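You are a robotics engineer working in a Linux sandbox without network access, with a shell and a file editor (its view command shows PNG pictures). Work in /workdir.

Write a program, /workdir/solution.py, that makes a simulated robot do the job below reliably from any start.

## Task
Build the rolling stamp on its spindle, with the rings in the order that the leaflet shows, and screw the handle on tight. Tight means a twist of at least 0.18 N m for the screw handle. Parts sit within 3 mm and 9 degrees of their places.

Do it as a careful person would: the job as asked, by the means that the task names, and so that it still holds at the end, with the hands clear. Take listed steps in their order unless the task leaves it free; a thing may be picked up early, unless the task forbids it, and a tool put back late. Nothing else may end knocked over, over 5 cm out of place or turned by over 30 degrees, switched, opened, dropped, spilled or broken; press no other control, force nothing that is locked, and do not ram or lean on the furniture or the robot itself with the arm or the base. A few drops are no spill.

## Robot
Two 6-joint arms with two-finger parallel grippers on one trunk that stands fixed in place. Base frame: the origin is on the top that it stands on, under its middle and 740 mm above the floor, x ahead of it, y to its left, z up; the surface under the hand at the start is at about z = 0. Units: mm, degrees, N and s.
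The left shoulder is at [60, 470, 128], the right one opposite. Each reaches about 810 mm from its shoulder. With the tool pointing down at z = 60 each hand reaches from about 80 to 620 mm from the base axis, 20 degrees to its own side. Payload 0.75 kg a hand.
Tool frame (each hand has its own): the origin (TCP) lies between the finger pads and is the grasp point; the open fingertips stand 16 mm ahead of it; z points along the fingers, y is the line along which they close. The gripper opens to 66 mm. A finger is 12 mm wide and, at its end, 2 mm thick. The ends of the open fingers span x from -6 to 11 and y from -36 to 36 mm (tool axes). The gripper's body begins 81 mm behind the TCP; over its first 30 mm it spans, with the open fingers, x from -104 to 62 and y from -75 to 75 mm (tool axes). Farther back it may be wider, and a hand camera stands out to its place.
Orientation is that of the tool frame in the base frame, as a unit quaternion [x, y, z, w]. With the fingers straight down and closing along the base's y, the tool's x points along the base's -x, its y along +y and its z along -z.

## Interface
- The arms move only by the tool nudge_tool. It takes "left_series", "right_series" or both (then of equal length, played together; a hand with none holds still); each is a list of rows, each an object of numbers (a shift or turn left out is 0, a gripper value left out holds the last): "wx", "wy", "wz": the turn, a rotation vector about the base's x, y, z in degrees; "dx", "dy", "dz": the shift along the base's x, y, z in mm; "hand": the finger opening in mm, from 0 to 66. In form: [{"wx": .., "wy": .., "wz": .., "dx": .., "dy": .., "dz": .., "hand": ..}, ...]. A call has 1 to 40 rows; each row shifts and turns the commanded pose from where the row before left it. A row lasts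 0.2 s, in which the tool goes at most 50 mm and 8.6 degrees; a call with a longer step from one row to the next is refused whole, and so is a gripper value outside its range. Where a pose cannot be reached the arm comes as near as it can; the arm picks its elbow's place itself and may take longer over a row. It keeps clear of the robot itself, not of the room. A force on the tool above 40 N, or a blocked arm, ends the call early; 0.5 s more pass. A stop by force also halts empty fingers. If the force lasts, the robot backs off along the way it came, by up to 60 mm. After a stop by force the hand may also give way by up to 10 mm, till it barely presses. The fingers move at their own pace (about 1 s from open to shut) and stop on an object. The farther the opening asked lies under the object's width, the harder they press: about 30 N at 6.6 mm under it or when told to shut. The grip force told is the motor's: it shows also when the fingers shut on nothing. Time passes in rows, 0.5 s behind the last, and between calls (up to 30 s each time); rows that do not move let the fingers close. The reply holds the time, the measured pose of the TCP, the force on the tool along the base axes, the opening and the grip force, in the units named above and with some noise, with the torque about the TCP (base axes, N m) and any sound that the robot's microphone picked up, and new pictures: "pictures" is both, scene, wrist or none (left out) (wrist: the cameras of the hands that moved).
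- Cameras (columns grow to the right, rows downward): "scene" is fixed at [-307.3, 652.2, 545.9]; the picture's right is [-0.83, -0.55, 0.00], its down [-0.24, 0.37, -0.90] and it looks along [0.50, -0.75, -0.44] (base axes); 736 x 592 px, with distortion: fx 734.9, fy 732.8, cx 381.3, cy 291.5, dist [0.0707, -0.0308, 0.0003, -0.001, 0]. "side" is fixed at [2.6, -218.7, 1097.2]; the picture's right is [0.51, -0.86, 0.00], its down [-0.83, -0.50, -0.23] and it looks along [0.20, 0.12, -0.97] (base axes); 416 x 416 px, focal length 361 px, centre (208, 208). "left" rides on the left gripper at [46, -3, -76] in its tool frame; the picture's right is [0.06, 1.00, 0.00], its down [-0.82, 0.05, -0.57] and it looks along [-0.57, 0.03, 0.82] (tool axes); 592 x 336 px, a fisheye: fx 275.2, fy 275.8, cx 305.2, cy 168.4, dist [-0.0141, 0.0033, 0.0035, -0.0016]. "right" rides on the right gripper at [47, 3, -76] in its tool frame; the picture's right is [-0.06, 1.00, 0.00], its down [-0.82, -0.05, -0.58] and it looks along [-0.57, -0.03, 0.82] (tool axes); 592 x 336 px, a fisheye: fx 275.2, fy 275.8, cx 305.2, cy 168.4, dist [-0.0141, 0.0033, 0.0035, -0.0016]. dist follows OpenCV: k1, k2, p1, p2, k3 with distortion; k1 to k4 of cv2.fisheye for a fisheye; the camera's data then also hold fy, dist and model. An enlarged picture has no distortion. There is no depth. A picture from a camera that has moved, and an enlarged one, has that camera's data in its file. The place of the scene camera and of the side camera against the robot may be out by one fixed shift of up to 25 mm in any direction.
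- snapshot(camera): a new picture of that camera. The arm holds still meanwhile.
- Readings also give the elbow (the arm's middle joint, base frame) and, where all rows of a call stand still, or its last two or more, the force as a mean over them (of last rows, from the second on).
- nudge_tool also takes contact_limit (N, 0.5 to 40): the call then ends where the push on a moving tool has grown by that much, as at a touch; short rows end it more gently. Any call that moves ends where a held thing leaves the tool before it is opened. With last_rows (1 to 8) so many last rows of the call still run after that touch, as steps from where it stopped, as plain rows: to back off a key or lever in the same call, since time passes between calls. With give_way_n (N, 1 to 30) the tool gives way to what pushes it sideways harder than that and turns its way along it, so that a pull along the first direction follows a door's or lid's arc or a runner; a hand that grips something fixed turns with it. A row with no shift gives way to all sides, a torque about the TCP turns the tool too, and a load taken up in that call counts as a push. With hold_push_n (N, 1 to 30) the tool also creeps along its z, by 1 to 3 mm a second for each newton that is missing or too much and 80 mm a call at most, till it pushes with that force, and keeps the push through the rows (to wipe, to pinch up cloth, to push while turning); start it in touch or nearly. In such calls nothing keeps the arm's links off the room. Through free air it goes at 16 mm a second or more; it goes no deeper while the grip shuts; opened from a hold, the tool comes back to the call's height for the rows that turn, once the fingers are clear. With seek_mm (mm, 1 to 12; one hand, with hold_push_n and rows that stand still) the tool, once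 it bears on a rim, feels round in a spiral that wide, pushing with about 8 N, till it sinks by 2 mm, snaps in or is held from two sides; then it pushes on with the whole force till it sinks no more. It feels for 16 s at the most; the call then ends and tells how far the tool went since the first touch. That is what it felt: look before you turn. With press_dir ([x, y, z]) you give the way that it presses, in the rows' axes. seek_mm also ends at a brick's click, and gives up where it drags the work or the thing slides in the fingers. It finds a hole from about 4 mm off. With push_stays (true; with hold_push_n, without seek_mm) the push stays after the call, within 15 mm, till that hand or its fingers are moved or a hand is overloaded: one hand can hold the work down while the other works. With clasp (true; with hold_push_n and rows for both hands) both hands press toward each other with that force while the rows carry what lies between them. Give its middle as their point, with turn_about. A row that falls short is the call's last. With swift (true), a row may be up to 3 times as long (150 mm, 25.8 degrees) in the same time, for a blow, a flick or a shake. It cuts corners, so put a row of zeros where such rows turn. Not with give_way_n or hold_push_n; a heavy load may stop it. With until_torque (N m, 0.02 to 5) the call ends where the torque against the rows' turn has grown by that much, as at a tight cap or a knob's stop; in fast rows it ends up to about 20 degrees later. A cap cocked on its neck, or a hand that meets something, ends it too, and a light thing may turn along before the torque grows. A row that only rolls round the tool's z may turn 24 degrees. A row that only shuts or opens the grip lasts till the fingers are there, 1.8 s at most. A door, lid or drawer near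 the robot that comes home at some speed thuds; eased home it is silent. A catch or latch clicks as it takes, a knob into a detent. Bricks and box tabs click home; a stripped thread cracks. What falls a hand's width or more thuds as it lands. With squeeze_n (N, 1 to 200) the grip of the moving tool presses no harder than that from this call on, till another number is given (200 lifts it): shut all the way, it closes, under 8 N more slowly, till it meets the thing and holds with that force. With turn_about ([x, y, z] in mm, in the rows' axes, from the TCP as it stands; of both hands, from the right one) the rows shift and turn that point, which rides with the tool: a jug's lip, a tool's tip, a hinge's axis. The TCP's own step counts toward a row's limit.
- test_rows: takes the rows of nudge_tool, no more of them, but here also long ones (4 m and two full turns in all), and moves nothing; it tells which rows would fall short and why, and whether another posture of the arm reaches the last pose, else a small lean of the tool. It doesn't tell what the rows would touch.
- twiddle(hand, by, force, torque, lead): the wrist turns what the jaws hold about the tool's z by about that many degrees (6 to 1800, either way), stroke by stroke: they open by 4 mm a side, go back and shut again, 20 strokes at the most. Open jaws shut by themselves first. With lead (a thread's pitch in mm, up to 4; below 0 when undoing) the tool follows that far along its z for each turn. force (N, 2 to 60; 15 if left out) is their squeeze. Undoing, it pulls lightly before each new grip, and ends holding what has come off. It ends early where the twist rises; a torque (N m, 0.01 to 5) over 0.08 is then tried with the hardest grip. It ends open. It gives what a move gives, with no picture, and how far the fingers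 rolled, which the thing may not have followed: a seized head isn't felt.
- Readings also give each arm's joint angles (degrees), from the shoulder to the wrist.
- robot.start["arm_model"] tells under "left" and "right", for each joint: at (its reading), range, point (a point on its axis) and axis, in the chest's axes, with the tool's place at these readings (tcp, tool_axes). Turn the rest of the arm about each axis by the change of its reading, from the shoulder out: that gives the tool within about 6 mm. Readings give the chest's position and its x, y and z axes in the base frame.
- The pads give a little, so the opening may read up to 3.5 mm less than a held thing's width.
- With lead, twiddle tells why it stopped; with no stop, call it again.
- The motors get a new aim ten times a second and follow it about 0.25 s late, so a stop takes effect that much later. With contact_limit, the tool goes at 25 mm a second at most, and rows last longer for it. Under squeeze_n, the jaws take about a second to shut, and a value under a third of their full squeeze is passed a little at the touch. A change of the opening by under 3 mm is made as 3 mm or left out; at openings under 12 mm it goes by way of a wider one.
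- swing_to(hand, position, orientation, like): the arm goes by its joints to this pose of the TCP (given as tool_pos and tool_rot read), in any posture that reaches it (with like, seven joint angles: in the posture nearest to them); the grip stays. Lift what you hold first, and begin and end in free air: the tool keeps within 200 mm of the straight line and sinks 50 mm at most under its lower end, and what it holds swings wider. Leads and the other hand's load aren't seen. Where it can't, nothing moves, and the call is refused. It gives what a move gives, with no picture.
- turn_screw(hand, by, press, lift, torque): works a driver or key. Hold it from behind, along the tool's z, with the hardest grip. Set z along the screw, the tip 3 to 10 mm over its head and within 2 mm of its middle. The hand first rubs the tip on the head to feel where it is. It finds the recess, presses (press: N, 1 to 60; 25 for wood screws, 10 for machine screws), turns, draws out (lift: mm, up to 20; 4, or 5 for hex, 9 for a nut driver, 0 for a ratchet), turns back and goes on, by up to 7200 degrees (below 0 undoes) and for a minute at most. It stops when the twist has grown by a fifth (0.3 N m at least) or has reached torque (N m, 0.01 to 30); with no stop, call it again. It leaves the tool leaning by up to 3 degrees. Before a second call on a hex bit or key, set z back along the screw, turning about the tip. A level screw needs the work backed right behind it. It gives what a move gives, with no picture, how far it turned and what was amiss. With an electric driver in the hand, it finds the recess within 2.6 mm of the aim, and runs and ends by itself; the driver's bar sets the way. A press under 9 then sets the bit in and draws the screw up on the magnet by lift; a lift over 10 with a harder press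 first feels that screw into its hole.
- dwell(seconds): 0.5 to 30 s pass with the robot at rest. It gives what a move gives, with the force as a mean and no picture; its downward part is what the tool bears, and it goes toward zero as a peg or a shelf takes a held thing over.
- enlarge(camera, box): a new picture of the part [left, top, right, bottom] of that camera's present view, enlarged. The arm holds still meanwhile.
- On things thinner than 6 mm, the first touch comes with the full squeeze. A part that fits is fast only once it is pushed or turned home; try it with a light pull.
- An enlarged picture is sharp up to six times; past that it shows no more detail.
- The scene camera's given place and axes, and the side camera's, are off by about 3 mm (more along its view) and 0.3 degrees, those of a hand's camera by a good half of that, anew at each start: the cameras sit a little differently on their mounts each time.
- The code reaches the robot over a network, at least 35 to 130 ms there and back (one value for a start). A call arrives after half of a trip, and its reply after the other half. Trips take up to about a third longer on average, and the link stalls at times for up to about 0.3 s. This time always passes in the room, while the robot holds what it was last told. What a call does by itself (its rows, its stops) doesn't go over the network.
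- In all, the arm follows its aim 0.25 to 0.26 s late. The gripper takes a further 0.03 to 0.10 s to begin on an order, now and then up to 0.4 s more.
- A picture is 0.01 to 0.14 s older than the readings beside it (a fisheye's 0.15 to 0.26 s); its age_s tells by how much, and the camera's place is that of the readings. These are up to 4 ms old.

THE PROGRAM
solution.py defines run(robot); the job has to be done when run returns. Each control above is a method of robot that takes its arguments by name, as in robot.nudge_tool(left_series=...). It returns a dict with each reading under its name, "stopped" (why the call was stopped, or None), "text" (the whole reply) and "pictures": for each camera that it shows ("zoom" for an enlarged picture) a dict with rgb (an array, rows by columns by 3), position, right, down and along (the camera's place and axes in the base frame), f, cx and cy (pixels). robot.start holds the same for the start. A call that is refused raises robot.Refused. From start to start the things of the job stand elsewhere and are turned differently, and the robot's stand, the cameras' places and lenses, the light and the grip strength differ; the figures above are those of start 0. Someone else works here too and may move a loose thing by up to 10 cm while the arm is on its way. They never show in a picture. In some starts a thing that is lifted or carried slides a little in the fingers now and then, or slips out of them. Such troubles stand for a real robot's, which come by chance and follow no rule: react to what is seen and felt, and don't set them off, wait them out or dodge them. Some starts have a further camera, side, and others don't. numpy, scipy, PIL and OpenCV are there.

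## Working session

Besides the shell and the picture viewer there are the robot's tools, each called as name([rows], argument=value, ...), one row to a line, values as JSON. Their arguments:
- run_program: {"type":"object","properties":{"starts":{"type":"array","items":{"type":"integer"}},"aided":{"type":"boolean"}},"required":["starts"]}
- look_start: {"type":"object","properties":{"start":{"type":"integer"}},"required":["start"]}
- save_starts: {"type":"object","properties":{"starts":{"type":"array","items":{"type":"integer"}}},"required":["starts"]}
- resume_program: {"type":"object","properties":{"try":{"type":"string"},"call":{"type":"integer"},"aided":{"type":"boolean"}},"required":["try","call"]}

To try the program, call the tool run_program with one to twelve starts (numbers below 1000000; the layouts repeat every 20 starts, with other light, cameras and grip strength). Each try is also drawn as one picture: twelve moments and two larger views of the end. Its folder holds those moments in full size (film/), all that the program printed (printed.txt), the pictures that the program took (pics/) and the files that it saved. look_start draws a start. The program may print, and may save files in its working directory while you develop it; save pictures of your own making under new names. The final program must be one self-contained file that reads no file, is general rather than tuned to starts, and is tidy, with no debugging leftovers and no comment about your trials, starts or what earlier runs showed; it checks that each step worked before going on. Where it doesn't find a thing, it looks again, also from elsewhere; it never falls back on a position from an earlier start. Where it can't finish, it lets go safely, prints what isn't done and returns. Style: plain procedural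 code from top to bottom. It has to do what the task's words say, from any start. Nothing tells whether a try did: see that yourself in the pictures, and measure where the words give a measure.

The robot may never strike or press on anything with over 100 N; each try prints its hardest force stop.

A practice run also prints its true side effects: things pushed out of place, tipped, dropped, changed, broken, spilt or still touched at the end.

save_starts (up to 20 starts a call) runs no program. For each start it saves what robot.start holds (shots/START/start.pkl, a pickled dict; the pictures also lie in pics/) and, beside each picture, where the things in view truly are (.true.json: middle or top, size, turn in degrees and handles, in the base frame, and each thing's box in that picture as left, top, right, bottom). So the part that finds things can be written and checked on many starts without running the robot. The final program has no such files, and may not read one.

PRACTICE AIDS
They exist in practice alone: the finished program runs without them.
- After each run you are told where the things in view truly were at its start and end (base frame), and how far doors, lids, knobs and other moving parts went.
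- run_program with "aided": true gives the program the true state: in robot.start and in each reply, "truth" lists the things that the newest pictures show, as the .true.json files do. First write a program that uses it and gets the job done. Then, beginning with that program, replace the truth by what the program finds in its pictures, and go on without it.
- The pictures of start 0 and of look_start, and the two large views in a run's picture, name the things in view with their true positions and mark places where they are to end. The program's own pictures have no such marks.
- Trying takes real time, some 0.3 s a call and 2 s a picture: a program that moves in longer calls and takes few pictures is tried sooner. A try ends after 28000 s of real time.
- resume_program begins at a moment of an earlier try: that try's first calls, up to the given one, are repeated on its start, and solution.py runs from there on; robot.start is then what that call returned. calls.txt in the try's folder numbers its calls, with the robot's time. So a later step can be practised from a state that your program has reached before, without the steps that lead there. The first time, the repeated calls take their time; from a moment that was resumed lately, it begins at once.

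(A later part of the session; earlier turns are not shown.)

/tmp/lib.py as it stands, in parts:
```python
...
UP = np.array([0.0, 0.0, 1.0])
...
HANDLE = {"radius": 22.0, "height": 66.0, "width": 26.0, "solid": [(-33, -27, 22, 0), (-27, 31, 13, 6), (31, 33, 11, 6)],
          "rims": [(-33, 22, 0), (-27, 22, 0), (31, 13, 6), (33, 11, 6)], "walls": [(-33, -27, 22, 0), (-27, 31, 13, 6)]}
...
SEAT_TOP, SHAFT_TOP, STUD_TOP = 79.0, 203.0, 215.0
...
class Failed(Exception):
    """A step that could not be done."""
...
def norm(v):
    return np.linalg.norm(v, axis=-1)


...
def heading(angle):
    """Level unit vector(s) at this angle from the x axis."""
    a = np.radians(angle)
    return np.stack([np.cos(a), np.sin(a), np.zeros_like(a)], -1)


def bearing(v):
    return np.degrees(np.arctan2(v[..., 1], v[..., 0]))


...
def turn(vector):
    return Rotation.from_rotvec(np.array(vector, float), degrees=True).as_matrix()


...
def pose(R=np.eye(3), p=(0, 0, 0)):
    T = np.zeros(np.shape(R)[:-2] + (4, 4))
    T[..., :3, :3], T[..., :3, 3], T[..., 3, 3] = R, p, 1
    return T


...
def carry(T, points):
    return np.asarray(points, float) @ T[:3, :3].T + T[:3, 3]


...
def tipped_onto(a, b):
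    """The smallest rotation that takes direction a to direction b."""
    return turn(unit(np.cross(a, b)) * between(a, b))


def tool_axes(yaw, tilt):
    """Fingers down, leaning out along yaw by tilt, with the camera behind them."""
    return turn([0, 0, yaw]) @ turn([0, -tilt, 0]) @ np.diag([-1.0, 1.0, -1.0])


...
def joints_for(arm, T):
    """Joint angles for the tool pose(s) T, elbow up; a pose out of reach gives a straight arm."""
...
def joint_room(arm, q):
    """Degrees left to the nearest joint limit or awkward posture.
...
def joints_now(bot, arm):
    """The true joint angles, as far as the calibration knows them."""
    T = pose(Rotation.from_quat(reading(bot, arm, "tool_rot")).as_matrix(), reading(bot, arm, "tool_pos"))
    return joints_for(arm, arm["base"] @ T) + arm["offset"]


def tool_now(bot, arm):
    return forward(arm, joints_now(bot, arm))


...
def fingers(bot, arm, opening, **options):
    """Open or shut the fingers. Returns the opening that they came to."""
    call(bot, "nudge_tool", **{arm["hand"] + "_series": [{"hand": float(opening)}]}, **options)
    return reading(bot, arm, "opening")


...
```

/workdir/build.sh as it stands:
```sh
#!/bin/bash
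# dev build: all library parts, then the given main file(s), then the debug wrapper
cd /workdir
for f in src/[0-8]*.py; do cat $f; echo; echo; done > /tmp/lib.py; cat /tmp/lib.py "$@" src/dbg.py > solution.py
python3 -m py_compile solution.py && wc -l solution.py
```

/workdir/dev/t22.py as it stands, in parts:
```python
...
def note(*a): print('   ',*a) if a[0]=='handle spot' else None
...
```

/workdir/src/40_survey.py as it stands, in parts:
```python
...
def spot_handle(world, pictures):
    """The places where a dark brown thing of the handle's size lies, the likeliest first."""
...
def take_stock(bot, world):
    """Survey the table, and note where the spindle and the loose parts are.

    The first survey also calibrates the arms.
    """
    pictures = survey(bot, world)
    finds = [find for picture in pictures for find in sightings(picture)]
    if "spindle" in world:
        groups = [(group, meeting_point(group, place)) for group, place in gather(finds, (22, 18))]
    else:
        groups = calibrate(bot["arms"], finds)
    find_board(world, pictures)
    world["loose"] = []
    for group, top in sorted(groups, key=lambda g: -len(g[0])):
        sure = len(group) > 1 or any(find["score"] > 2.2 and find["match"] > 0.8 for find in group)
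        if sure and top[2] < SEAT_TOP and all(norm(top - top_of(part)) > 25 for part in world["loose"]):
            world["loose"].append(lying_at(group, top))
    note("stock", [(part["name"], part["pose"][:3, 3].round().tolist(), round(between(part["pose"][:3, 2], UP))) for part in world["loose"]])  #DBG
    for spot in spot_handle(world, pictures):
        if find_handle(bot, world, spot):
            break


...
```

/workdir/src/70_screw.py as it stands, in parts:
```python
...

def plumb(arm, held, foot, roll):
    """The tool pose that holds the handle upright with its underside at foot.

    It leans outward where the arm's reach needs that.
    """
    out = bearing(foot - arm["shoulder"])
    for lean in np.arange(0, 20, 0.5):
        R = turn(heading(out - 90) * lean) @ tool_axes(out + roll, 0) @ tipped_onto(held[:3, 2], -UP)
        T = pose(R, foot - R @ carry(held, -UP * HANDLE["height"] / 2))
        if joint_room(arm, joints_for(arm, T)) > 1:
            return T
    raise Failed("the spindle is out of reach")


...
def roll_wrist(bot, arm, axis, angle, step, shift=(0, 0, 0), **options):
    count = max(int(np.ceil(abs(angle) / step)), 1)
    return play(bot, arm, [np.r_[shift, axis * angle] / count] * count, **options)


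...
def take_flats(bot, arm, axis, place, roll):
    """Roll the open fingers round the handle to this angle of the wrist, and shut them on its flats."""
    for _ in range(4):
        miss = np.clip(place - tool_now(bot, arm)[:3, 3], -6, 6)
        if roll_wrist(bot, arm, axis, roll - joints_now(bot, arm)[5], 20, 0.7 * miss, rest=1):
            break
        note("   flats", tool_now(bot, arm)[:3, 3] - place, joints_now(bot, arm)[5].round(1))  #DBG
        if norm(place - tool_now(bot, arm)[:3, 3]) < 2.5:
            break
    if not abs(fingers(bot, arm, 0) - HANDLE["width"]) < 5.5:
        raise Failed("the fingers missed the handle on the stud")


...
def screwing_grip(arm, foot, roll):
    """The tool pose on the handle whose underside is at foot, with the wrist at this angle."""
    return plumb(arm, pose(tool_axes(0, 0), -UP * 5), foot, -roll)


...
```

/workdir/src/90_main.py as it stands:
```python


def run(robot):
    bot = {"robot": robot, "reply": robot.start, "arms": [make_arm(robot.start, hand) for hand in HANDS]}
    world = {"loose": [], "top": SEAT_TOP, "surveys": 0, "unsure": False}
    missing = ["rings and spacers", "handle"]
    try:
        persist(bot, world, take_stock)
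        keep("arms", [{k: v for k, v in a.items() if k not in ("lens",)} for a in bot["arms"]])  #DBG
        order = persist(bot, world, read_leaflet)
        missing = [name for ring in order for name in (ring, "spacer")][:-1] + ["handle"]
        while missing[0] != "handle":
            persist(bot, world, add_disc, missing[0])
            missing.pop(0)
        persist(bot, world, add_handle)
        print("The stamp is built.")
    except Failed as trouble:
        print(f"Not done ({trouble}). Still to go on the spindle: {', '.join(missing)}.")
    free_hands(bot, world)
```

```bash
cd /workdir && python3 - <<'E'
import re
p='src/70_screw.py'; s=open(p).read()
s=s.replace('''def plumb(arm, held, foot, roll):
    """The tool pose that holds the handle upright with its underside at foot.

    It leans outward where the arm's reach needs that.
    """
    out = bearing(foot - arm["shoulder"])
    for lean in np.arange(0, 20, 0.5):
        R = turn(heading(out - 90) * lean) @ tool_axes(out + roll, 0) @ tipped_onto(held[:3, 2], -UP)
        T = pose(R, foot - R @ carry(held, -UP * HANDLE["height"] / 2))
        if joint_room(arm, joints_for(arm, T)) > 1:
            return T
''','''def plumb(arm, held, foot, roll, easy_lean=0.0):
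    """The tool pose that holds the handle upright with its underside at foot.

    It leans outward as far as the arm's reach needs, and by up to easy_lean to keep the elbow well bent.
    """
    out = bearing(foot - arm["shoulder"])
    for lean in np.arange(0, 20, 0.5):
        R = turn(heading(out - 90) * lean) @ tool_axes(out + roll, 0) @ tipped_onto(held[:3, 2], -UP)
        T = pose(R, foot - R @ carry(held, -UP * HANDLE["height"] / 2))
        q = joints_for(arm, T)
        if joint_room(arm, q) > 1 and (q[2] > 34 or lean >= easy_lean):
            return T
''')
s=s.replace('''    for _ in range(4):
        miss = np.clip(place - tool_now(bot, arm)[:3, 3], -6, 6)
        if roll_wrist(bot, arm, axis, roll - joints_now(bot, arm)[5], 20, 0.7 * miss, rest=1):
            break
        note("   flats", tool_now(bot, arm)[:3, 3] - place, joints_now(bot, arm)[5].round(1))  #DBG
        if norm(place - tool_now(bot, arm)[:3, 3]) < 2.5:
            break
    if not abs(fingers(bot, arm, 0) - HANDLE["width"]) < 5.5:
        raise Failed("the fingers missed the handle on the stud")
''','''    miss = place - tool_now(bot, arm)[:3, 3]
    for attempt in range(8):
        if roll_wrist(bot, arm, axis, roll - joints_now(bot, arm)[5], 20, np.clip(miss, -6, 6) * [0.7, 0.7, 0.4], rest=1):
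            break
        miss = place - tool_now(bot, arm)[:3, 3]
        note("   flats", -miss, joints_now(bot, arm)[[2, 5]].round(1))  #DBG
        if norm(miss * [1, 1, 0.5]) < 2.5 + 0.3 * attempt:
            if abs(fingers(bot, arm, 0) - HANDLE["width"]) < 5.5:
                return
            fingers(bot, arm, 54)
    raise Failed("the fingers missed the handle on the stud")
''')
s=s.replace('''    return plumb(arm, pose(tool_axes(0, 0), -UP * 5), foot, -roll)''','''    return plumb(arm, pose(tool_axes(0, 0), -UP * 2), foot, -roll, easy_lean=4.0)''')
open(p,'w').write(s)
p='src/40_survey.py'; s=open(p).read()
s=s.replace('''    for spot in spot_handle(world, pictures):
''','''    for spot in spot_handle(world, pictures) if world["top"] < STUD_TOP else []:
''')
open(p,'w').write(s)
E
./build.sh src/90_main.py; cat layouts.txt | head -30
```

```text
1863 solution.py
--- 0 ['scene', 'right', 'left', 'side'] [288.7, 205.9, 286.8] [300.2, -469.9, 326.4] [0.0, 0.1, 127.9] [-307.3  652.2  545.9] [60.0, 470.0, 0.0]
    blue stamp ring [155.0, 160.0, 16.0] [50.0, 51.0, 14.0] -73.0 0 [9.0, 23.0]
    green stamp ring [235.0, 160.0, 16.0] [50.0, 51.0, 14.0] -39.0 0 [9.0, 23.0]
    orange stamp ring [155.0, 255.0, 16.0] [50.0, 51.0, 14.0] -22.0 0 [9.0, 23.0]
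    purple stamp ring [359.0, 209.0, 16.0] [50.0, 51.0, 14.0] -67.0 0 [9.0, 23.0]
    red stamp ring [235.0, 255.0, 16.0] [50.0, 51.0, 14.0] -90.0 0 [9.0, 23.0]
    rolling stamp leaflet [546.0, 8.0, 133.0] [420.0, 193.0, 265.0] -90.0 0 [0.0, 265.0]
    rolling stamp work board [265.0, 20.0, 25.0] [660.0, 320.0, 49.0] -90.0 0 [0.0, 49.0]
    screw handle [350.0, -283.0, 27.0] [44.0, 41.0, 66.0] -75.0 95 [3.0, 51.0]
    stamp spindle [225.0, 20.0, 114.0] [44.0, 44.0, 202.0] -90.0 0 [13.0, 215.0]
    white spacer [-19.0, -99.0, 4.0] [36.0, 34.0, 8.0] 100.0 0 [0.0, 8.0]
    white spacer [141.0, -234.0, 13.0] [36.0, 34.0, 8.0] -42.0 0 [9.0, 17.0]
    white spacer [155.0, -120.0, 13.0] [36.0, 34.0, 8.0] 90.0 0 [9.0, 17.0]
    white spacer [235.0, -120.0, 13.0] [36.0, 34.0, 8.0] 90.0 0 [9.0, 17.0]
    white spacer [358.0, 71.0, 13.0] [36.0, 34.0, 8.0] -32.0 0 [9.0, 17.0]
    yellow stamp ring [345.0, 339.0, 16.0] [50.0, 51.0, 14.0] -9.0 0 [9.0, 23.0]
--- 1 ['scene', 'right', 'left', 'side'] [283.7, 63.5, 284.1] [286.0, -209.2, 286.4] [-0.1, 0.0, 128.2] [-87.1  -3.1 624.7] [60.0, 470.0, 0.0]
    blue stamp ring [155.0, 110.0, 16.0] [50.0, 51.0, 14.0] -73.0 0 [9.0, 23.0]
    green stamp ring [235.0, 110.0, 16.0] [50.0, 51.0, 14.0] -39.0 0 [9.0, 23.0]
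    orange stamp ring [153.0, 261.0, 16.0] [50.0, 51.0, 14.0] -105.0 0 [9.0, 23.0]
    purple stamp ring [379.0, -127.0, 16.0] [50.0, 51.0, 14.0] 122.0 0 [9.0, 23.0]
    red stamp ring [235.0, 205.0, 16.0] [50.0, 51.0, 14.0] -90.0 0 [9.0, 23.0]
    rolling stamp leaflet [540.0, -30.0, 133.0] [420.0, 193.0, 265.0] -90.0 0 [0.0, 265.0]
    rolling stamp work board [265.0, -30.0, 25.0] [660.0, 320.0, 49.0] -90.0 0 [0.0, 49.0]
    screw handle [252.0, -370.0, 23.0] [44.0, 41.0, 66.0] -57.0 104 [-6.0, 51.0]
    stamp spindle [225.0, -30.0, 114.0] [44.0, 44.0, 202.0] -90.0 0 [13.0, 215.0]
    white spacer [48.0, -143.0, 4.0] [36.0, 34.0, 8.0] -133.0 0 [0.0, 8.0]
    white spacer [141.0, -266.0, 13.0] [36.0, 34.0, 8.0] 67.0 0 [9.0, 17.0]
    white spacer [155.0, -170.0, 13.0] [36.0, 34.0, 8.0] 90.0 0 [9.0, 17.0]
    white spacer [235.0, -265.0, 13.0] [36.0, 34.0, 8.0] 90.0 0 [9.0, 17.0]
```

run_program(starts=[206,207,218,200,201,202,204,205,208,210])

```text
start 206: the program ran to its end; ended at 803 s after 468 calls; force stops 0; side effects: none; picture: runs/021_start206/film.png
truly, at the start (base frame, mm): red stamp ring middle [335.0, 255.0, 16.0], turned -90.0 degrees; white spacer middle [255.0, -120.0, 13.0], turned 90.0 degrees; blue stamp ring middle [266.0, 329.0, 16.0], turned -19.0 degrees; white spacer middle [161.0, -218.0, 4.0], turned 39.0 degrees; yellow stamp ring middle [424.0, 317.0, 16.0], turned -14.0 degrees; white spacer middle [335.0, -120.0, 13.0], turned 90.0 degrees; green stamp ring middle [335.0, 160.0, 16.0], turned -39.0 degrees; white spacer middle [365.0, -246.0, 13.0], turned 46.0 degrees; orange stamp ring middle [132.0, 306.0, 7.0], turned 116.0 degrees; white spacer middle [476.0, 62.0, 13.0], turned 130.0 degrees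; purple stamp ring middle [467.0, 162.0, 16.0], turned 102.0 degrees; screw handle middle [442.0, -243.0, 27.0], turned -91.0 degrees; stamp spindle middle [325.0, 20.0, 114.0], turned -90.0 degrees; rolling stamp work board middle [365.0, 20.0, 25.0], turned -90.0 degrees; rolling stamp leaflet middle [641.0, -52.0, 133.0], turned -89.0 degrees
truly, at the end (base frame, mm): red stamp ring middle [325.0, 20.0, 86.0], turned 146.0 degrees; white spacer middle [325.0, 20.0, 97.0], turned 108.0 degrees; blue stamp ring middle [325.0, 20.0, 108.0], turned 87.0 degrees; white spacer middle [325.0, 20.0, 141.0], turned -86.0 degrees; yellow stamp ring middle [326.0, 20.0, 130.0], turned -153.0 degrees; white spacer middle [326.0, 20.0, 119.0], turned -33.0 degrees; green stamp ring middle [325.0, 20.0, 152.0], turned 86.0 degrees; white spacer middle [324.0, 20.0, 185.0], turned 142.0 degrees; orange stamp ring middle [325.0, 20.0, 174.0], turned -154.0 degrees; white spacer middle [325.0, 20.0, 163.0], turned 128.0 degrees; purple stamp ring middle [325.0, 20.0, 196.0], turned -36.0 degrees; screw handle middle [325.0, 20.0, 236.0], turned 159.0 degrees
The handle is tight, with 0.34 N m.
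The stamp is built.

start 207: the program ran to its end; ended at 856 s after 500 calls; force stops 0; side effects: none; picture: runs/021_start207/film.png
truly, at the start (base frame, mm): red stamp ring middle [335.0, 255.0, 16.0], turned -90.0 degrees; white spacer middle [255.0, -120.0, 13.0], turned 90.0 degrees; blue stamp ring middle [255.0, 160.0, 16.0], turned -73.0 degrees; white spacer middle [103.0, -212.0, 4.0], turned -80.0 degrees; yellow stamp ring middle [451.0, 283.0, 16.0], turned 84.0 degrees; white spacer middle [335.0, -120.0, 13.0], turned 90.0 degrees; green stamp ring middle [335.0, 160.0, 16.0], turned -39.0 degrees; white spacer middle [128.0, -121.0, 4.0], turned 85.0 degrees; orange stamp ring middle [255.0, 255.0, 16.0], turned -22.0 degrees; white spacer middle [468.0, 90.0, 13.0], turned -126.0 degrees; purple stamp ring middle [469.0, 185.0, 16.0], turned 66.0 degrees; screw handle middle [377.0, -273.0, 27.0], turned -111.0 degrees; stamp spindle middle [325.0, 20.0, 114.0], turned -90.0 degrees; rolling stamp work board middle [365.0, 20.0, 25.0], turned -90.0 degrees; rolling stamp leaflet middle [649.0, 39.0, 133.0], turned -90.0 degrees
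truly, at the end (base frame, mm): red stamp ring middle [325.0, 20.0, 86.0], turned 26.0 degrees; white spacer middle [325.0, 20.0, 97.0], turned 106.0 degrees; blue stamp ring middle [325.0, 20.0, 108.0], turned 146.0 degrees; white spacer middle [325.0, 20.0, 163.0], turned 15.0 degrees; yellow stamp ring middle [325.0, 20.0, 130.0], turned -95.0 degrees; white spacer middle [325.0, 20.0, 119.0], turned 85.0 degrees; green stamp ring middle [325.0, 20.0, 152.0], turned 86.0 degrees; white spacer middle [325.0, 20.0, 141.0], turned 80.0 degrees; orange stamp ring middle [325.0, 20.0, 174.0], turned -155.0 degrees; white spacer middle [325.0, 20.0, 185.0], turned -171.0 degrees; purple stamp ring middle [326.0, 20.0, 196.0], turned 145.0 degrees; screw handle middle [325.0, 20.0, 236.0], turned -79.0 degrees
The handle is tight, with 0.38 N m.
The stamp is built.

start 218: the program ran to its end; ended at 837 s after 512 calls; force stops 0; side effects: none; picture: runs/021_start218/film.png
truly, at the start (base frame, mm): red stamp ring middle [335.0, 255.0, 16.0], turned -90.0 degrees; white spacer middle [255.0, -120.0, 13.0], turned 90.0 degrees; blue stamp ring middle [255.0, 160.0, 16.0], turned -73.0 degrees; white spacer middle [283.0, -222.0, 13.0], turned 132.0 degrees; yellow stamp ring middle [478.0, 254.0, 16.0], turned -36.0 degrees; white spacer middle [335.0, -120.0, 13.0], turned 90.0 degrees; green stamp ring middle [335.0, 160.0, 16.0], turned -39.0 degrees; white spacer middle [145.0, -150.0, 4.0], turned -57.0 degrees; orange stamp ring middle [255.0, 255.0, 16.0], turned -22.0 degrees; white spacer middle [471.0, 176.0, 13.0], turned -75.0 degrees; purple stamp ring middle [445.0, 96.0, 16.0], turned 36.0 degrees; screw handle middle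 [417.0, -279.0, 27.0], turned -119.0 degrees; stamp spindle middle [325.0, 20.0, 114.0], turned -90.0 degrees; rolling stamp work board middle [365.0, 20.0, 25.0], turned -90.0 degrees; rolling stamp leaflet middle [640.0, 20.0, 133.0], turned -90.0 degrees
truly, at the end (base frame, mm): red stamp ring middle [325.0, 20.0, 86.0], turned 25.0 degrees; white spacer middle [325.0, 20.0, 119.0], turned 104.0 degrees; blue stamp ring middle [325.0, 20.0, 108.0], turned 145.0 degrees; white spacer middle [325.0, 20.0, 163.0], turned -92.0 degrees; yellow stamp ring middle [325.0, 20.0, 130.0], turned 24.0 degrees; white spacer middle [324.0, 20.0, 141.0], turned -36.0 degrees; green stamp ring middle [325.0, 20.0, 152.0], turned 84.0 degrees; white spacer middle [325.0, 20.0, 97.0], turned -39.0 degrees; orange stamp ring middle [325.0, 20.0, 174.0], turned 84.0 degrees; white spacer middle [325.0, 20.0, 185.0], turned -21.0 degrees; purple stamp ring middle [325.0, 20.0, 196.0], turned 84.0 degrees; screw handle middle [325.0, 20.0, 236.0], turned -139.0 degrees
The handle is tight, with 0.43 N m.
The stamp is built.

start 200: the program ran to its end; ended at 804 s after 467 calls; force stops 0; side effects: none; picture: runs/021_start200/film.png
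truly, at the start (base frame, mm): red stamp ring middle [235.0, 255.0, 16.0], turned -90.0 degrees; white spacer middle [155.0, -120.0, 13.0], turned 90.0 degrees; blue stamp ring middle [155.0, 160.0, 16.0], turned -73.0 degrees; white spacer middle [141.0, -234.0, 13.0], turned -42.0 degrees; yellow stamp ring middle [345.0, 339.0, 16.0], turned -9.0 degrees; white spacer middle [235.0, -120.0, 13.0], turned 90.0 degrees; green stamp ring middle [235.0, 160.0, 16.0], turned -39.0 degrees; white spacer middle [-19.0, -99.0, 4.0], turned 100.0 degrees; orange stamp ring middle [155.0, 255.0, 16.0], turned -22.0 degrees; white spacer middle [358.0, 71.0, 13.0], turned -32.0 degrees; purple stamp ring middle [359.0, 209.0, 16.0], turned -67.0 degrees; screw handle middle [350.0, -283.0, 27.0], turned -75.0 degrees; stamp spindle middle [225.0, 20.0, 114.0], turned -90.0 degrees; rolling stamp work board middle [265.0, 20.0, 25.0], turned -90.0 degrees; rolling stamp leaflet middle [546.0, 8.0, 133.0], turned -90.0 degrees
truly, at the end (base frame, mm): red stamp ring middle [225.0, 20.0, 86.0], turned 27.0 degrees; white spacer middle [226.0, 20.0, 119.0], turned 107.0 degrees; blue stamp ring middle [225.0, 20.0, 108.0], turned -94.0 degrees; white spacer middle [225.0, 19.0, 163.0], turned -166.0 degrees; yellow stamp ring middle [225.0, 20.0, 130.0], turned -154.0 degrees; white spacer middle [225.0, 20.0, 141.0], turned -31.0 degrees; green stamp ring middle [225.0, 20.0, 152.0], turned 26.0 degrees; white spacer middle [225.0, 19.0, 185.0], turned 137.0 degrees; orange stamp ring middle [225.0, 20.0, 174.0], turned 86.0 degrees; white spacer middle [225.0, 20.0, 97.0], turned -15.0 degrees; purple stamp ring middle [225.0, 20.0, 196.0], turned 26.0 degrees; screw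 handle middle [225.0, 20.0, 236.0], turned -29.0 degrees
The handle is tight, with 0.36 N m.
The stamp is built.

start 201: the program ran to its end; ended at 808 s after 492 calls; force stops 0; side effects: none; picture: runs/021_start201/film.png
truly, at the start (base frame, mm): red stamp ring middle [235.0, 205.0, 16.0], turned -90.0 degrees; white spacer middle [155.0, -170.0, 13.0], turned 90.0 degrees; blue stamp ring middle [155.0, 110.0, 16.0], turned -73.0 degrees; white spacer middle [141.0, -266.0, 13.0], turned 67.0 degrees; yellow stamp ring middle [357.0, 259.0, 16.0], turned 19.0 degrees; white spacer middle [48.0, -143.0, 4.0], turned -133.0 degrees; green stamp ring middle [235.0, 110.0, 16.0], turned -39.0 degrees; white spacer middle [235.0, -265.0, 13.0], turned 90.0 degrees; orange stamp ring middle [153.0, 261.0, 16.0], turned -105.0 degrees; white spacer middle [389.0, -206.0, 13.0], turned 45.0 degrees; purple stamp ring middle [379.0, -127.0, 16.0], turned 122.0 degrees; screw handle middle [252.0, -370.0, 23.0], turned -57.0 degrees; stamp spindle middle [225.0, -30.0, 114.0], turned -90.0 degrees; rolling stamp work board middle [265.0, -30.0, 25.0], turned -90.0 degrees; rolling stamp leaflet middle [540.0, -30.0, 133.0], turned -90.0 degrees
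truly, at the end (base frame, mm): red stamp ring middle [226.0, -30.0, 86.0], turned 146.0 degrees; white spacer middle [226.0, -29.0, 119.0], turned -154.0 degrees; blue stamp ring middle [225.0, -30.0, 108.0], turned 26.0 degrees; white spacer middle [225.0, -30.0, 185.0], turned -58.0 degrees; yellow stamp ring middle [225.0, -30.0, 130.0], turned 86.0 degrees; white spacer middle [226.0, -30.0, 97.0], turned -118.0 degrees; green stamp ring middle [225.0, -30.0, 152.0], turned 85.0 degrees; white spacer middle [225.0, -30.0, 163.0], turned -135.0 degrees; orange stamp ring middle [225.0, -30.0, 174.0], turned 144.0 degrees; white spacer middle [226.0, -30.0, 141.0], turned -153.0 degrees; purple stamp ring middle [225.0, -30.0, 196.0], turned -96.0 degrees; screw handle middle [225.0, -30.0, 236.0], turned 26.0 degrees
The handle is tight, with 0.39 N m.
The stamp is built.

start 202: the program ran to its end; ended at 784 s after 488 calls; force stops 0; side effects: none; picture: runs/021_start202/film.png
truly, at the start (base frame, mm): red stamp ring middle [235.0, 255.0, 16.0], turned -90.0 degrees; white spacer middle [155.0, -120.0, 13.0], turned 90.0 degrees; blue stamp ring middle [155.0, 160.0, 16.0], turned -73.0 degrees; white spacer middle [257.0, -246.0, 13.0], turned -93.0 degrees; yellow stamp ring middle [356.0, 296.0, 16.0], turned 140.0 degrees; white spacer middle [235.0, -120.0, 13.0], turned 90.0 degrees; green stamp ring middle [235.0, 160.0, 16.0], turned -39.0 degrees; white spacer middle [-44.0, -166.0, 4.0], turned -103.0 degrees; orange stamp ring middle [155.0, 255.0, 16.0], turned -22.0 degrees; white spacer middle [391.0, -19.0, 13.0], turned 168.0 degrees; purple stamp ring middle [358.0, 149.0, 16.0], turned -125.0 degrees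; screw handle middle [377.0, -257.0, 27.0], turned 35.0 degrees; stamp spindle middle [225.0, 20.0, 114.0], turned -90.0 degrees; rolling stamp work board middle [265.0, 20.0, 25.0], turned -90.0 degrees; rolling stamp leaflet middle [540.0, 20.0, 133.0], turned -90.0 degrees
truly, at the end (base frame, mm): red stamp ring middle [225.0, 20.0, 86.0], turned 147.0 degrees; white spacer middle [225.0, 20.0, 97.0], turned 107.0 degrees; blue stamp ring middle [225.0, 20.0, 108.0], turned 25.0 degrees; white spacer middle [224.0, 20.0, 185.0], turned 43.0 degrees; yellow stamp ring middle [225.0, 20.0, 130.0], turned -33.0 degrees; white spacer middle [224.0, 20.0, 119.0], turned 67.0 degrees; green stamp ring middle [225.0, 20.0, 152.0], turned 87.0 degrees; white spacer middle [224.0, 19.0, 141.0], turned 94.0 degrees; orange stamp ring middle [225.0, 20.0, 174.0], turned 86.0 degrees; white spacer middle [225.0, 20.0, 163.0], turned 125.0 degrees; purple stamp ring middle [224.0, 20.0, 196.0], turned 86.0 degrees; screw handle middle [225.0, 20.0, 236.0], turned 29.0 degrees
The handle is tight, with 0.35 N m.
The stamp is built.

start 204: the program ran to its end; ended at 781 s after 470 calls; force stops 0; side effects: none; picture: runs/021_start204/film.png
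truly, at the start (base frame, mm): red stamp ring middle [235.0, 205.0, 16.0], turned -90.0 degrees; white spacer middle [155.0, -170.0, 13.0], turned 90.0 degrees; blue stamp ring middle [155.0, 110.0, 16.0], turned -73.0 degrees; white spacer middle [155.0, -265.0, 13.0], turned 90.0 degrees; yellow stamp ring middle [352.0, 245.0, 16.0], turned 43.0 degrees; white spacer middle [54.0, -173.0, 4.0], turned 165.0 degrees; green stamp ring middle [235.0, 110.0, 16.0], turned -39.0 degrees; white spacer middle [35.0, -243.0, 4.0], turned -147.0 degrees; orange stamp ring middle [9.0, 256.0, 7.0], turned -72.0 degrees; white spacer middle [394.0, -189.0, 13.0], turned -133.0 degrees; purple stamp ring middle [354.0, 79.0, 16.0], turned 39.0 degrees; screw handle middle [405.0, -286.0, 27.0], turned -168.0 degrees; stamp spindle middle [225.0, -30.0, 114.0], turned -90.0 degrees; rolling stamp work board middle [265.0, -30.0, 25.0], turned -90.0 degrees; rolling stamp leaflet middle [541.0, -17.0, 133.0], turned -91.0 degrees
truly, at the end (base frame, mm): red stamp ring middle [225.0, -30.0, 86.0], turned 27.0 degrees; white spacer middle [225.0, -30.0, 141.0], turned -152.0 degrees; blue stamp ring middle [225.0, -30.0, 108.0], turned 26.0 degrees; white spacer middle [225.0, -30.0, 185.0], turned -13.0 degrees; yellow stamp ring middle [226.0, -30.0, 130.0], turned -93.0 degrees; white spacer middle [226.0, -30.0, 97.0], turned -180.0 degrees; green stamp ring middle [225.0, -30.0, 152.0], turned 85.0 degrees; white spacer middle [225.0, -30.0, 119.0], turned 69.0 degrees; orange stamp ring middle [225.0, -30.0, 174.0], turned 86.0 degrees; white spacer middle [225.0, -30.0, 163.0], turned 3.0 degrees; purple stamp ring middle [225.0, -30.0, 196.0], turned 26.0 degrees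; screw handle middle [225.0, -30.0, 236.0], turned 108.0 degrees
The handle is tight, with 0.42 N m.
The stamp is built.

start 205: the program ran to its end; ended at 784 s after 466 calls; force stops 0; side effects: none; picture: runs/021_start205/film.png
truly, at the start (base frame, mm): red stamp ring middle [235.0, 255.0, 16.0], turned -90.0 degrees; white spacer middle [155.0, -120.0, 13.0], turned 90.0 degrees; blue stamp ring middle [155.0, 160.0, 16.0], turned -73.0 degrees; white spacer middle [69.0, -195.0, 4.0], turned 17.0 degrees; yellow stamp ring middle [313.0, 347.0, 16.0], turned -35.0 degrees; white spacer middle [235.0, -120.0, 13.0], turned 90.0 degrees; green stamp ring middle [235.0, 160.0, 16.0], turned -39.0 degrees; white spacer middle [262.0, -233.0, 13.0], turned 170.0 degrees; orange stamp ring middle [155.0, 255.0, 16.0], turned -22.0 degrees; white spacer middle [363.0, -15.0, 13.0], turned 88.0 degrees; purple stamp ring middle [336.0, 64.0, 16.0], turned -98.0 degrees; screw handle middle [376.0, -234.0, 27.0], turned 140.0 degrees; stamp spindle middle [225.0, 20.0, 114.0], turned -90.0 degrees; rolling stamp work board middle [265.0, 20.0, 25.0], turned -90.0 degrees; rolling stamp leaflet middle [540.0, 20.0, 133.0], turned -90.0 degrees
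truly, at the end (base frame, mm): red stamp ring middle [225.0, 20.0, 86.0], turned 26.0 degrees; white spacer middle [225.0, 20.0, 97.0], turned 105.0 degrees; blue stamp ring middle [225.0, 20.0, 108.0], turned 26.0 degrees; white spacer middle [225.0, 20.0, 119.0], turned 105.0 degrees; yellow stamp ring middle [225.0, 20.0, 130.0], turned 26.0 degrees; white spacer middle [225.0, 20.0, 141.0], turned -39.0 degrees; green stamp ring middle [225.0, 20.0, 152.0], turned 85.0 degrees; white spacer middle [225.0, 20.0, 163.0], turned -53.0 degrees; orange stamp ring middle [225.0, 20.0, 174.0], turned 85.0 degrees; white spacer middle [225.0, 21.0, 185.0], turned 104.0 degrees; purple stamp ring middle [225.0, 20.0, 196.0], turned -35.0 degrees; screw handle middle [225.0, 20.0, 236.0], turned 35.0 degrees
The handle is tight, with 0.41 N m.
The stamp is built.

start 208: the program ran to its end; ended at 722 s after 434 calls; force stops 0; side effects: none; picture: runs/021_start208/film.png
truly, at the start (base frame, mm): red stamp ring middle [335.0, 155.0, 16.0], turned -90.0 degrees; white spacer middle [255.0, -220.0, 13.0], turned 90.0 degrees; blue stamp ring middle [255.0, 60.0, 16.0], turned -73.0 degrees; white spacer middle [190.0, -284.0, 9.0], turned 175.0 degrees; yellow stamp ring middle [470.0, 214.0, 16.0], turned 105.0 degrees; white spacer middle [335.0, -220.0, 13.0], turned 90.0 degrees; green stamp ring middle [335.0, 60.0, 16.0], turned -39.0 degrees; white spacer middle [267.0, -332.0, 13.0], turned -136.0 degrees; orange stamp ring middle [224.0, 218.0, 16.0], turned -3.0 degrees; white spacer middle [473.0, -69.0, 13.0], turned 166.0 degrees; purple stamp ring middle [463.0, 53.0, 16.0], turned 59.0 degrees; screw handle middle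 [488.0, -303.0, 27.0], turned 5.0 degrees; stamp spindle middle [325.0, -80.0, 114.0], turned -90.0 degrees; rolling stamp work board middle [365.0, -80.0, 25.0], turned -90.0 degrees; rolling stamp leaflet middle [640.0, -80.0, 133.0], turned -90.0 degrees
truly, at the end (base frame, mm): red stamp ring middle [325.0, -79.0, 86.0], turned 27.0 degrees; white spacer middle [325.0, -79.0, 141.0], turned -32.0 degrees; blue stamp ring middle [325.0, -79.0, 108.0], turned -33.0 degrees; white spacer middle [325.0, -80.0, 185.0], turned 52.0 degrees; yellow stamp ring middle [325.0, -79.0, 130.0], turned 147.0 degrees; white spacer middle [325.0, -79.0, 97.0], turned -32.0 degrees; green stamp ring middle [325.0, -79.0, 152.0], turned -33.0 degrees; white spacer middle [325.0, -79.0, 163.0], turned 2.0 degrees; orange stamp ring middle [325.0, -79.0, 174.0], turned 86.0 degrees; white spacer middle [326.0, -80.0, 119.0], turned 143.0 degrees; purple stamp ring middle [325.0, -80.0, 196.0], turned 26.0 degrees; screw handle middle [325.0, -80.0, 236.0], turned -28.0 degrees; stamp spindle middle [325.0, -80.0, 114.0], turned -93.0 degrees; rolling stamp work board middle [365.0, -80.0, 25.0], turned -90.0 degrees
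The handle is tight, with 0.39 N m.
The stamp is built.

start 210: the program ran to its end; ended at 794 s after 459 calls; force stops 0; side effects: none; picture: runs/021_start210/film.png
truly, at the start (base frame, mm): red stamp ring middle [235.0, 255.0, 16.0], turned -90.0 degrees; white spacer middle [155.0, -120.0, 13.0], turned 90.0 degrees; blue stamp ring middle [155.0, 160.0, 16.0], turned -73.0 degrees; white spacer middle [100.0, -216.0, 11.0], turned 169.0 degrees; yellow stamp ring middle [395.0, 263.0, 16.0], turned -72.0 degrees; white spacer middle [235.0, -120.0, 13.0], turned 90.0 degrees; green stamp ring middle [235.0, 160.0, 16.0], turned -39.0 degrees; white spacer middle [16.0, -100.0, 4.0], turned -17.0 degrees; orange stamp ring middle [166.0, 325.0, 16.0], turned -71.0 degrees; white spacer middle [406.0, 31.0, 13.0], turned -127.0 degrees; purple stamp ring middle [350.0, 137.0, 16.0], turned -52.0 degrees; screw handle middle [293.0, -250.0, 27.0], turned -101.0 degrees; stamp spindle middle [225.0, 20.0, 114.0], turned -90.0 degrees; rolling stamp work board middle [265.0, 20.0, 25.0], turned -90.0 degrees; rolling stamp leaflet middle [540.0, 20.0, 133.0], turned -90.0 degrees
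truly, at the end (base frame, mm): red stamp ring middle [225.0, 20.0, 86.0], turned 147.0 degrees; white spacer middle [225.0, 20.0, 97.0], turned 107.0 degrees; blue stamp ring middle [225.0, 20.0, 108.0], turned -94.0 degrees; white spacer middle [224.0, 20.0, 185.0], turned -116.0 degrees; yellow stamp ring middle [225.0, 20.0, 130.0], turned 146.0 degrees; white spacer middle [225.0, 20.0, 119.0], turned -35.0 degrees; green stamp ring middle [225.0, 20.0, 152.0], turned 85.0 degrees; white spacer middle [225.0, 20.0, 163.0], turned -102.0 degrees; orange stamp ring middle [225.0, 20.0, 174.0], turned 24.0 degrees; white spacer middle [225.0, 20.0, 141.0], turned -103.0 degrees; purple stamp ring middle [225.0, 20.0, 196.0], turned 145.0 degrees; screw handle middle [225.0, 20.0, 236.0], turned 65.0 degrees
The handle is tight, with 0.37 N m.
The stamp is built.
```

```bash
cd /workdir && mkdir -p bak/src_021 && cp src/* bak/src_021/ && for r in runs/021_*; do echo "== $r"; grep -E "TROUBLE|new place|SOUND|STOP|unsettled|sought" $r/log.txt | grep -v "torque grew" | cut -c1-170; done | head -120
```

```text
== runs/021_start200
 112  197.0    unsettled [ 1.38  0.62 -0.11]
 139  235.5    unsettled [-0.79 -1.52  0.7 ]
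 202  337.5 new place spacer [ 183.84 -201.73   16.17] 14.97916 0.9043478260869565
 252  406.7    unsettled [-0.67 -0.62  2.22]
 363  564.9    unsettled [-0.1  -1.54  5.61]
 388  607.2 STOP stopped in row 4 (right hand): the force on the tool changed by as much as was asked; the commanded pose now lies on the row's line, as far along as the 
== runs/021_start201
 237  372.7    unsettled [-0.98  0.89  3.95]
 318  484.5    unsettled [0.83 1.55 3.06]
 342  516.7    unsettled [-1.39  1.01  0.9 ]
 367  553.2    unsettled [0.7  1.32 1.02]
 418  624.7    unsettled [-0.25 -0.52  1.49]
 420  644.0 sought 2.5 [ 2.48  8.09 -2.49] chest axes: [[1.0, 0.0, 0.0001], [0.0, 1.0, 0.0], [-0.0001, 0.0, 1.0]]
== runs/021_start202
  73  145.7    unsettled [-0.05  1.14  0.41]
 104  186.8    unsettled [-0.91 -0.42 -2.65]
 248  394.1    unsettled [-1.17  0.04  1.22]
 309  468.0    unsettled [ 0.75 -0.67  4.09]
 396  588.9    unsettled [0.88 0.86 1.08]
== runs/021_start204
 124  210.4    unsettled [-1.21 -0.93  3.95]
 231  368.7    unsettled [1.03 0.12 3.88]
 305  479.0    unsettled [1.52 0.94 3.48]
 399  617.1 sought -0.2 [3.8  6.9  0.23] chest axes: [[1.0, 0.0, 0.0002], [0.0, 1.0, 0.0], [-0.0002, 0.0, 1.0]]
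== runs/021_start205
  96  179.4    unsettled [-0.47 -1.77  1.38]
 144  251.2    unsettled [ 0.4  -1.13  0.81]
 297  473.6    unsettled [ 1.08 -1.09  3.03]
 323  505.0    unsettled [0.34 0.46 2.6 ]
 369  571.9    unsettled [-0.46  0.09  1.22]
 399  618.4    unsettled [ 1.52 -1.58  1.25]
== runs/021_start206
  98  174.9    unsettled [-0.28 -0.96  1.65]
 123  212.9    unsettled [-1.65  0.17  1.16]
 232  380.1    unsettled [0.78 0.9  3.36]
 316  488.6    unsettled [-1.21 -1.76  5.54]
 351  532.0    unsettled [1.38 0.35 0.88]
 397  620.5    unsettled [-0.81 -2.14 -4.99]
== runs/021_start207
  59  129.3 new place red [392.72 246.1   15.84] 3.9604738 0.9629629629629629
  82  163.9    unsettled [0.72 1.61 2.24]
 111  204.5    unsettled [-0.41  0.3  -2.12]
 169  287.3    unsettled [-0.85  1.18  1.15]
 199  331.1    unsettled [ 1.46 -0.34 -0.39]
 231  372.6    unsettled [2.06 2.42 1.92]
 312  488.2    unsettled [-0.01  0.73  2.03]
 342  525.5    unsettled [-2.61  1.08  1.69]
 374  564.4    unsettled [0.9  1.55 2.93]
 421  658.2    unsettled [ 0.81 -1.75 -6.15]
== runs/021_start208
 199  327.0    unsettled [-0.51 -1.63  1.38]
 269  427.0    unsettled [-1.22  0.51  2.46]
 314  486.0    unsettled [ 0.62 -0.99 -1.19]
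 325  500.2    unsettled [ 0.74 -2.02  0.27]
== runs/021_start210
  98  181.7    unsettled [ 0.09 -0.02  5.34]
 174  295.7    unsettled [-0.98 -1.26  5.49]
 280  448.3    unsettled [-1.48 -1.41  1.65]
 284  452.2    unsettled [-1.82 -1.38  1.94]
 336  523.9    unsettled [-1.1  -0.93  2.93]
== runs/021_start218
 138  227.9    unsettled [-2.34  1.39 -0.1 ]
 170  268.1    unsettled [0.74 0.41 1.76]
 234  355.8    unsettled [0.63 0.66 3.75]
 316  477.6    unsettled [-1.09  0.03  0.52]
 376  547.0    unsettled [-1.61 -0.94 -0.39]
 427  642.4    unsettled [-1.21 -0.24  2.91]
 441  655.3    unsettled [-0.26 -0.45  1.07]
```

```bash
cd /workdir && cat > dev/stat.py <<'E'
import re,sys,glob,numpy as np
np.set_printoptions(precision=2,suppress=True,linewidth=200)
def nums(s): return [float(x) for x in re.findall(r'-?\d+\.?\d*(?:e-?\d+)?',s)]
for d in sorted(glob.glob(sys.argv[1])):
    L=[l[12:].strip() for l in open(d+'/log.txt')]
    g=lambda k:[nums(l) for l in L if l.startswith(k)]
    close=g('close'); held=[nums(l) for l in L if re.match(r'held \d',l)]; tip=g('tip'); down=g('down'); seated=g('seated'); hh=g('held handle'); fl=g('flats')
    try:
        print(d[5:], 'close min %.2f maxd %.1f'%(min(c[0] for c in close),max(np.linalg.norm(c[1:4]) for c in close)),
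          '| held n%d min %.2f d %.1f r %.0f'%(len(held),min(c[0] for c in held),max(np.linalg.norm(c[1:4]) for c in held),max(np.linalg.norm(c[4:7]) for c in held)),
          '| tip %.2f d %.1f'%(min(c[0] for c in tip),max(np.linalg.norm(c[1:4]) for c in tip)),
          '| down n%d short %.1f'%(len(down),max(c[1]-c[0] for c in down)),
          '| seat %.2f z %.1f'%(min(c[0] for c in seated),max(abs(c[3]) for c in seated)),
          '| hh %.2f d %.1f'%(min(c[0] for c in hh),max(np.linalg.norm(c[1:4]) for c in hh)),
          '| flats n%d z %.1f %.1f'%(len(fl),min(c[2] for c in fl),max(c[2] for c in fl)), 'strokes',len(g('stroke')))
    except Exception as e: print(d,e)
E
python3 dev/stat.py "runs/02[01]_*"
```

```text
020_start103 close min 0.96 maxd 1.6 | held n11 min 0.91 d 3.2 r 1 | tip 0.69 d 1.4 | down n11 short 2.0 | seat 0.80 z 1.1 | hh 0.73 d 1.8 | flats n13 z -4.1 6.7 strokes 8
020_start106 close min 0.94 maxd 1.5 | held n11 min 0.90 d 2.1 r 2 | tip 0.66 d 1.1 | down n11 short 1.7 | seat 0.80 z 0.9 | hh 0.82 d 2.4 | flats n27 z -11.8 9.0 strokes 8
020_start109 close min 0.94 maxd 1.5 | held n13 min 0.90 d 4.9 r 16 | tip 0.45 d 1.1 | down n12 short 97.3 | seat 0.07 z 1.0 | hh 0.78 d 2.4 | flats n13 z -4.3 1.7 strokes 8
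020_start113 close min 0.94 maxd 1.8 | held n11 min 0.91 d 2.4 r 1 | tip 0.70 d 1.2 | down n11 short 2.3 | seat 0.80 z 0.7 | hh 0.64 d 3.6 | flats n9 z -2.2 1.3 strokes 8
021_start200 close min 0.00 maxd 3.9 | held n11 min 0.88 d 3.0 r 2 | tip 0.54 d 1.3 | down n11 short 2.2 | seat 0.78 z 0.8 | hh 0.73 d 1.6 | flats n9 z -2.5 2.2 strokes 8
021_start201 close min 0.95 maxd 2.0 | held n11 min 0.87 d 2.5 r 3 | tip 0.59 d 1.4 | down n11 short 2.5 | seat 0.77 z 1.0 | hh 0.63 d 5.4 | flats n9 z -2.6 2.2 strokes 8
021_start202 close min 0.94 maxd 2.2 | held n11 min 0.87 d 1.4 r 1 | tip 0.68 d 1.8 | down n11 short 2.8 | seat 0.75 z 0.9 | hh 0.79 d 2.4 | flats n9 z -3.6 3.0 strokes 8
021_start204 close min 0.96 maxd 2.2 | held n11 min 0.90 d 3.1 r 1 | tip 0.64 d 1.7 | down n11 short 4.0 | seat 0.75 z 1.3 | hh 0.86 d 3.0 | flats n10 z -1.9 2.4 strokes 8
021_start205 close min 0.95 maxd 2.1 | held n11 min 0.89 d 2.5 r 4 | tip 0.80 d 1.2 | down n11 short 2.3 | seat 0.78 z 0.9 | hh 0.79 d 2.2 | flats n9 z -3.0 3.3 strokes 8
021_start206 close min 0.95 maxd 1.5 | held n11 min 0.88 d 2.4 r 1 | tip 0.71 d 1.3 | down n11 short 6.2 | seat 0.78 z 0.9 | hh 0.76 d 1.3 | flats n14 z -11.8 9.7 strokes 8
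021_start207 close min 0.00 maxd 1.5 | held n11 min 0.88 d 2.1 r 2 | tip 0.72 d 1.3 | down n11 short 3.0 | seat 0.78 z 1.1 | hh 0.77 d 2.0 | flats n17 z -12.9 7.2 strokes 8
021_start208 close min 0.93 maxd 1.8 | held n11 min 0.96 d 1.6 r 1 | tip 0.67 d 1.6 | down n11 short 2.6 | seat 0.82 z 1.1 | hh 0.78 d 1.0 | flats n9 z -3.9 1.5 strokes 8
021_start210 close min 0.95 maxd 2.3 | held n11 min 0.87 d 2.8 r 1 | tip 0.58 d 1.9 | down n11 short 2.3 | seat 0.77 z 1.3 | hh 0.73 d 25.4 | flats n15 z -10.2 6.3 strokes 9
021_start218 close min 0.95 maxd 1.9 | held n11 min 0.92 d 5.3 r 4 | tip 0.79 d 1.4 | down n11 short 2.7 | seat 0.78 z 0.6 | hh 0.77 d 2.9 | flats n20 z -11.6 6.7 strokes 9
```

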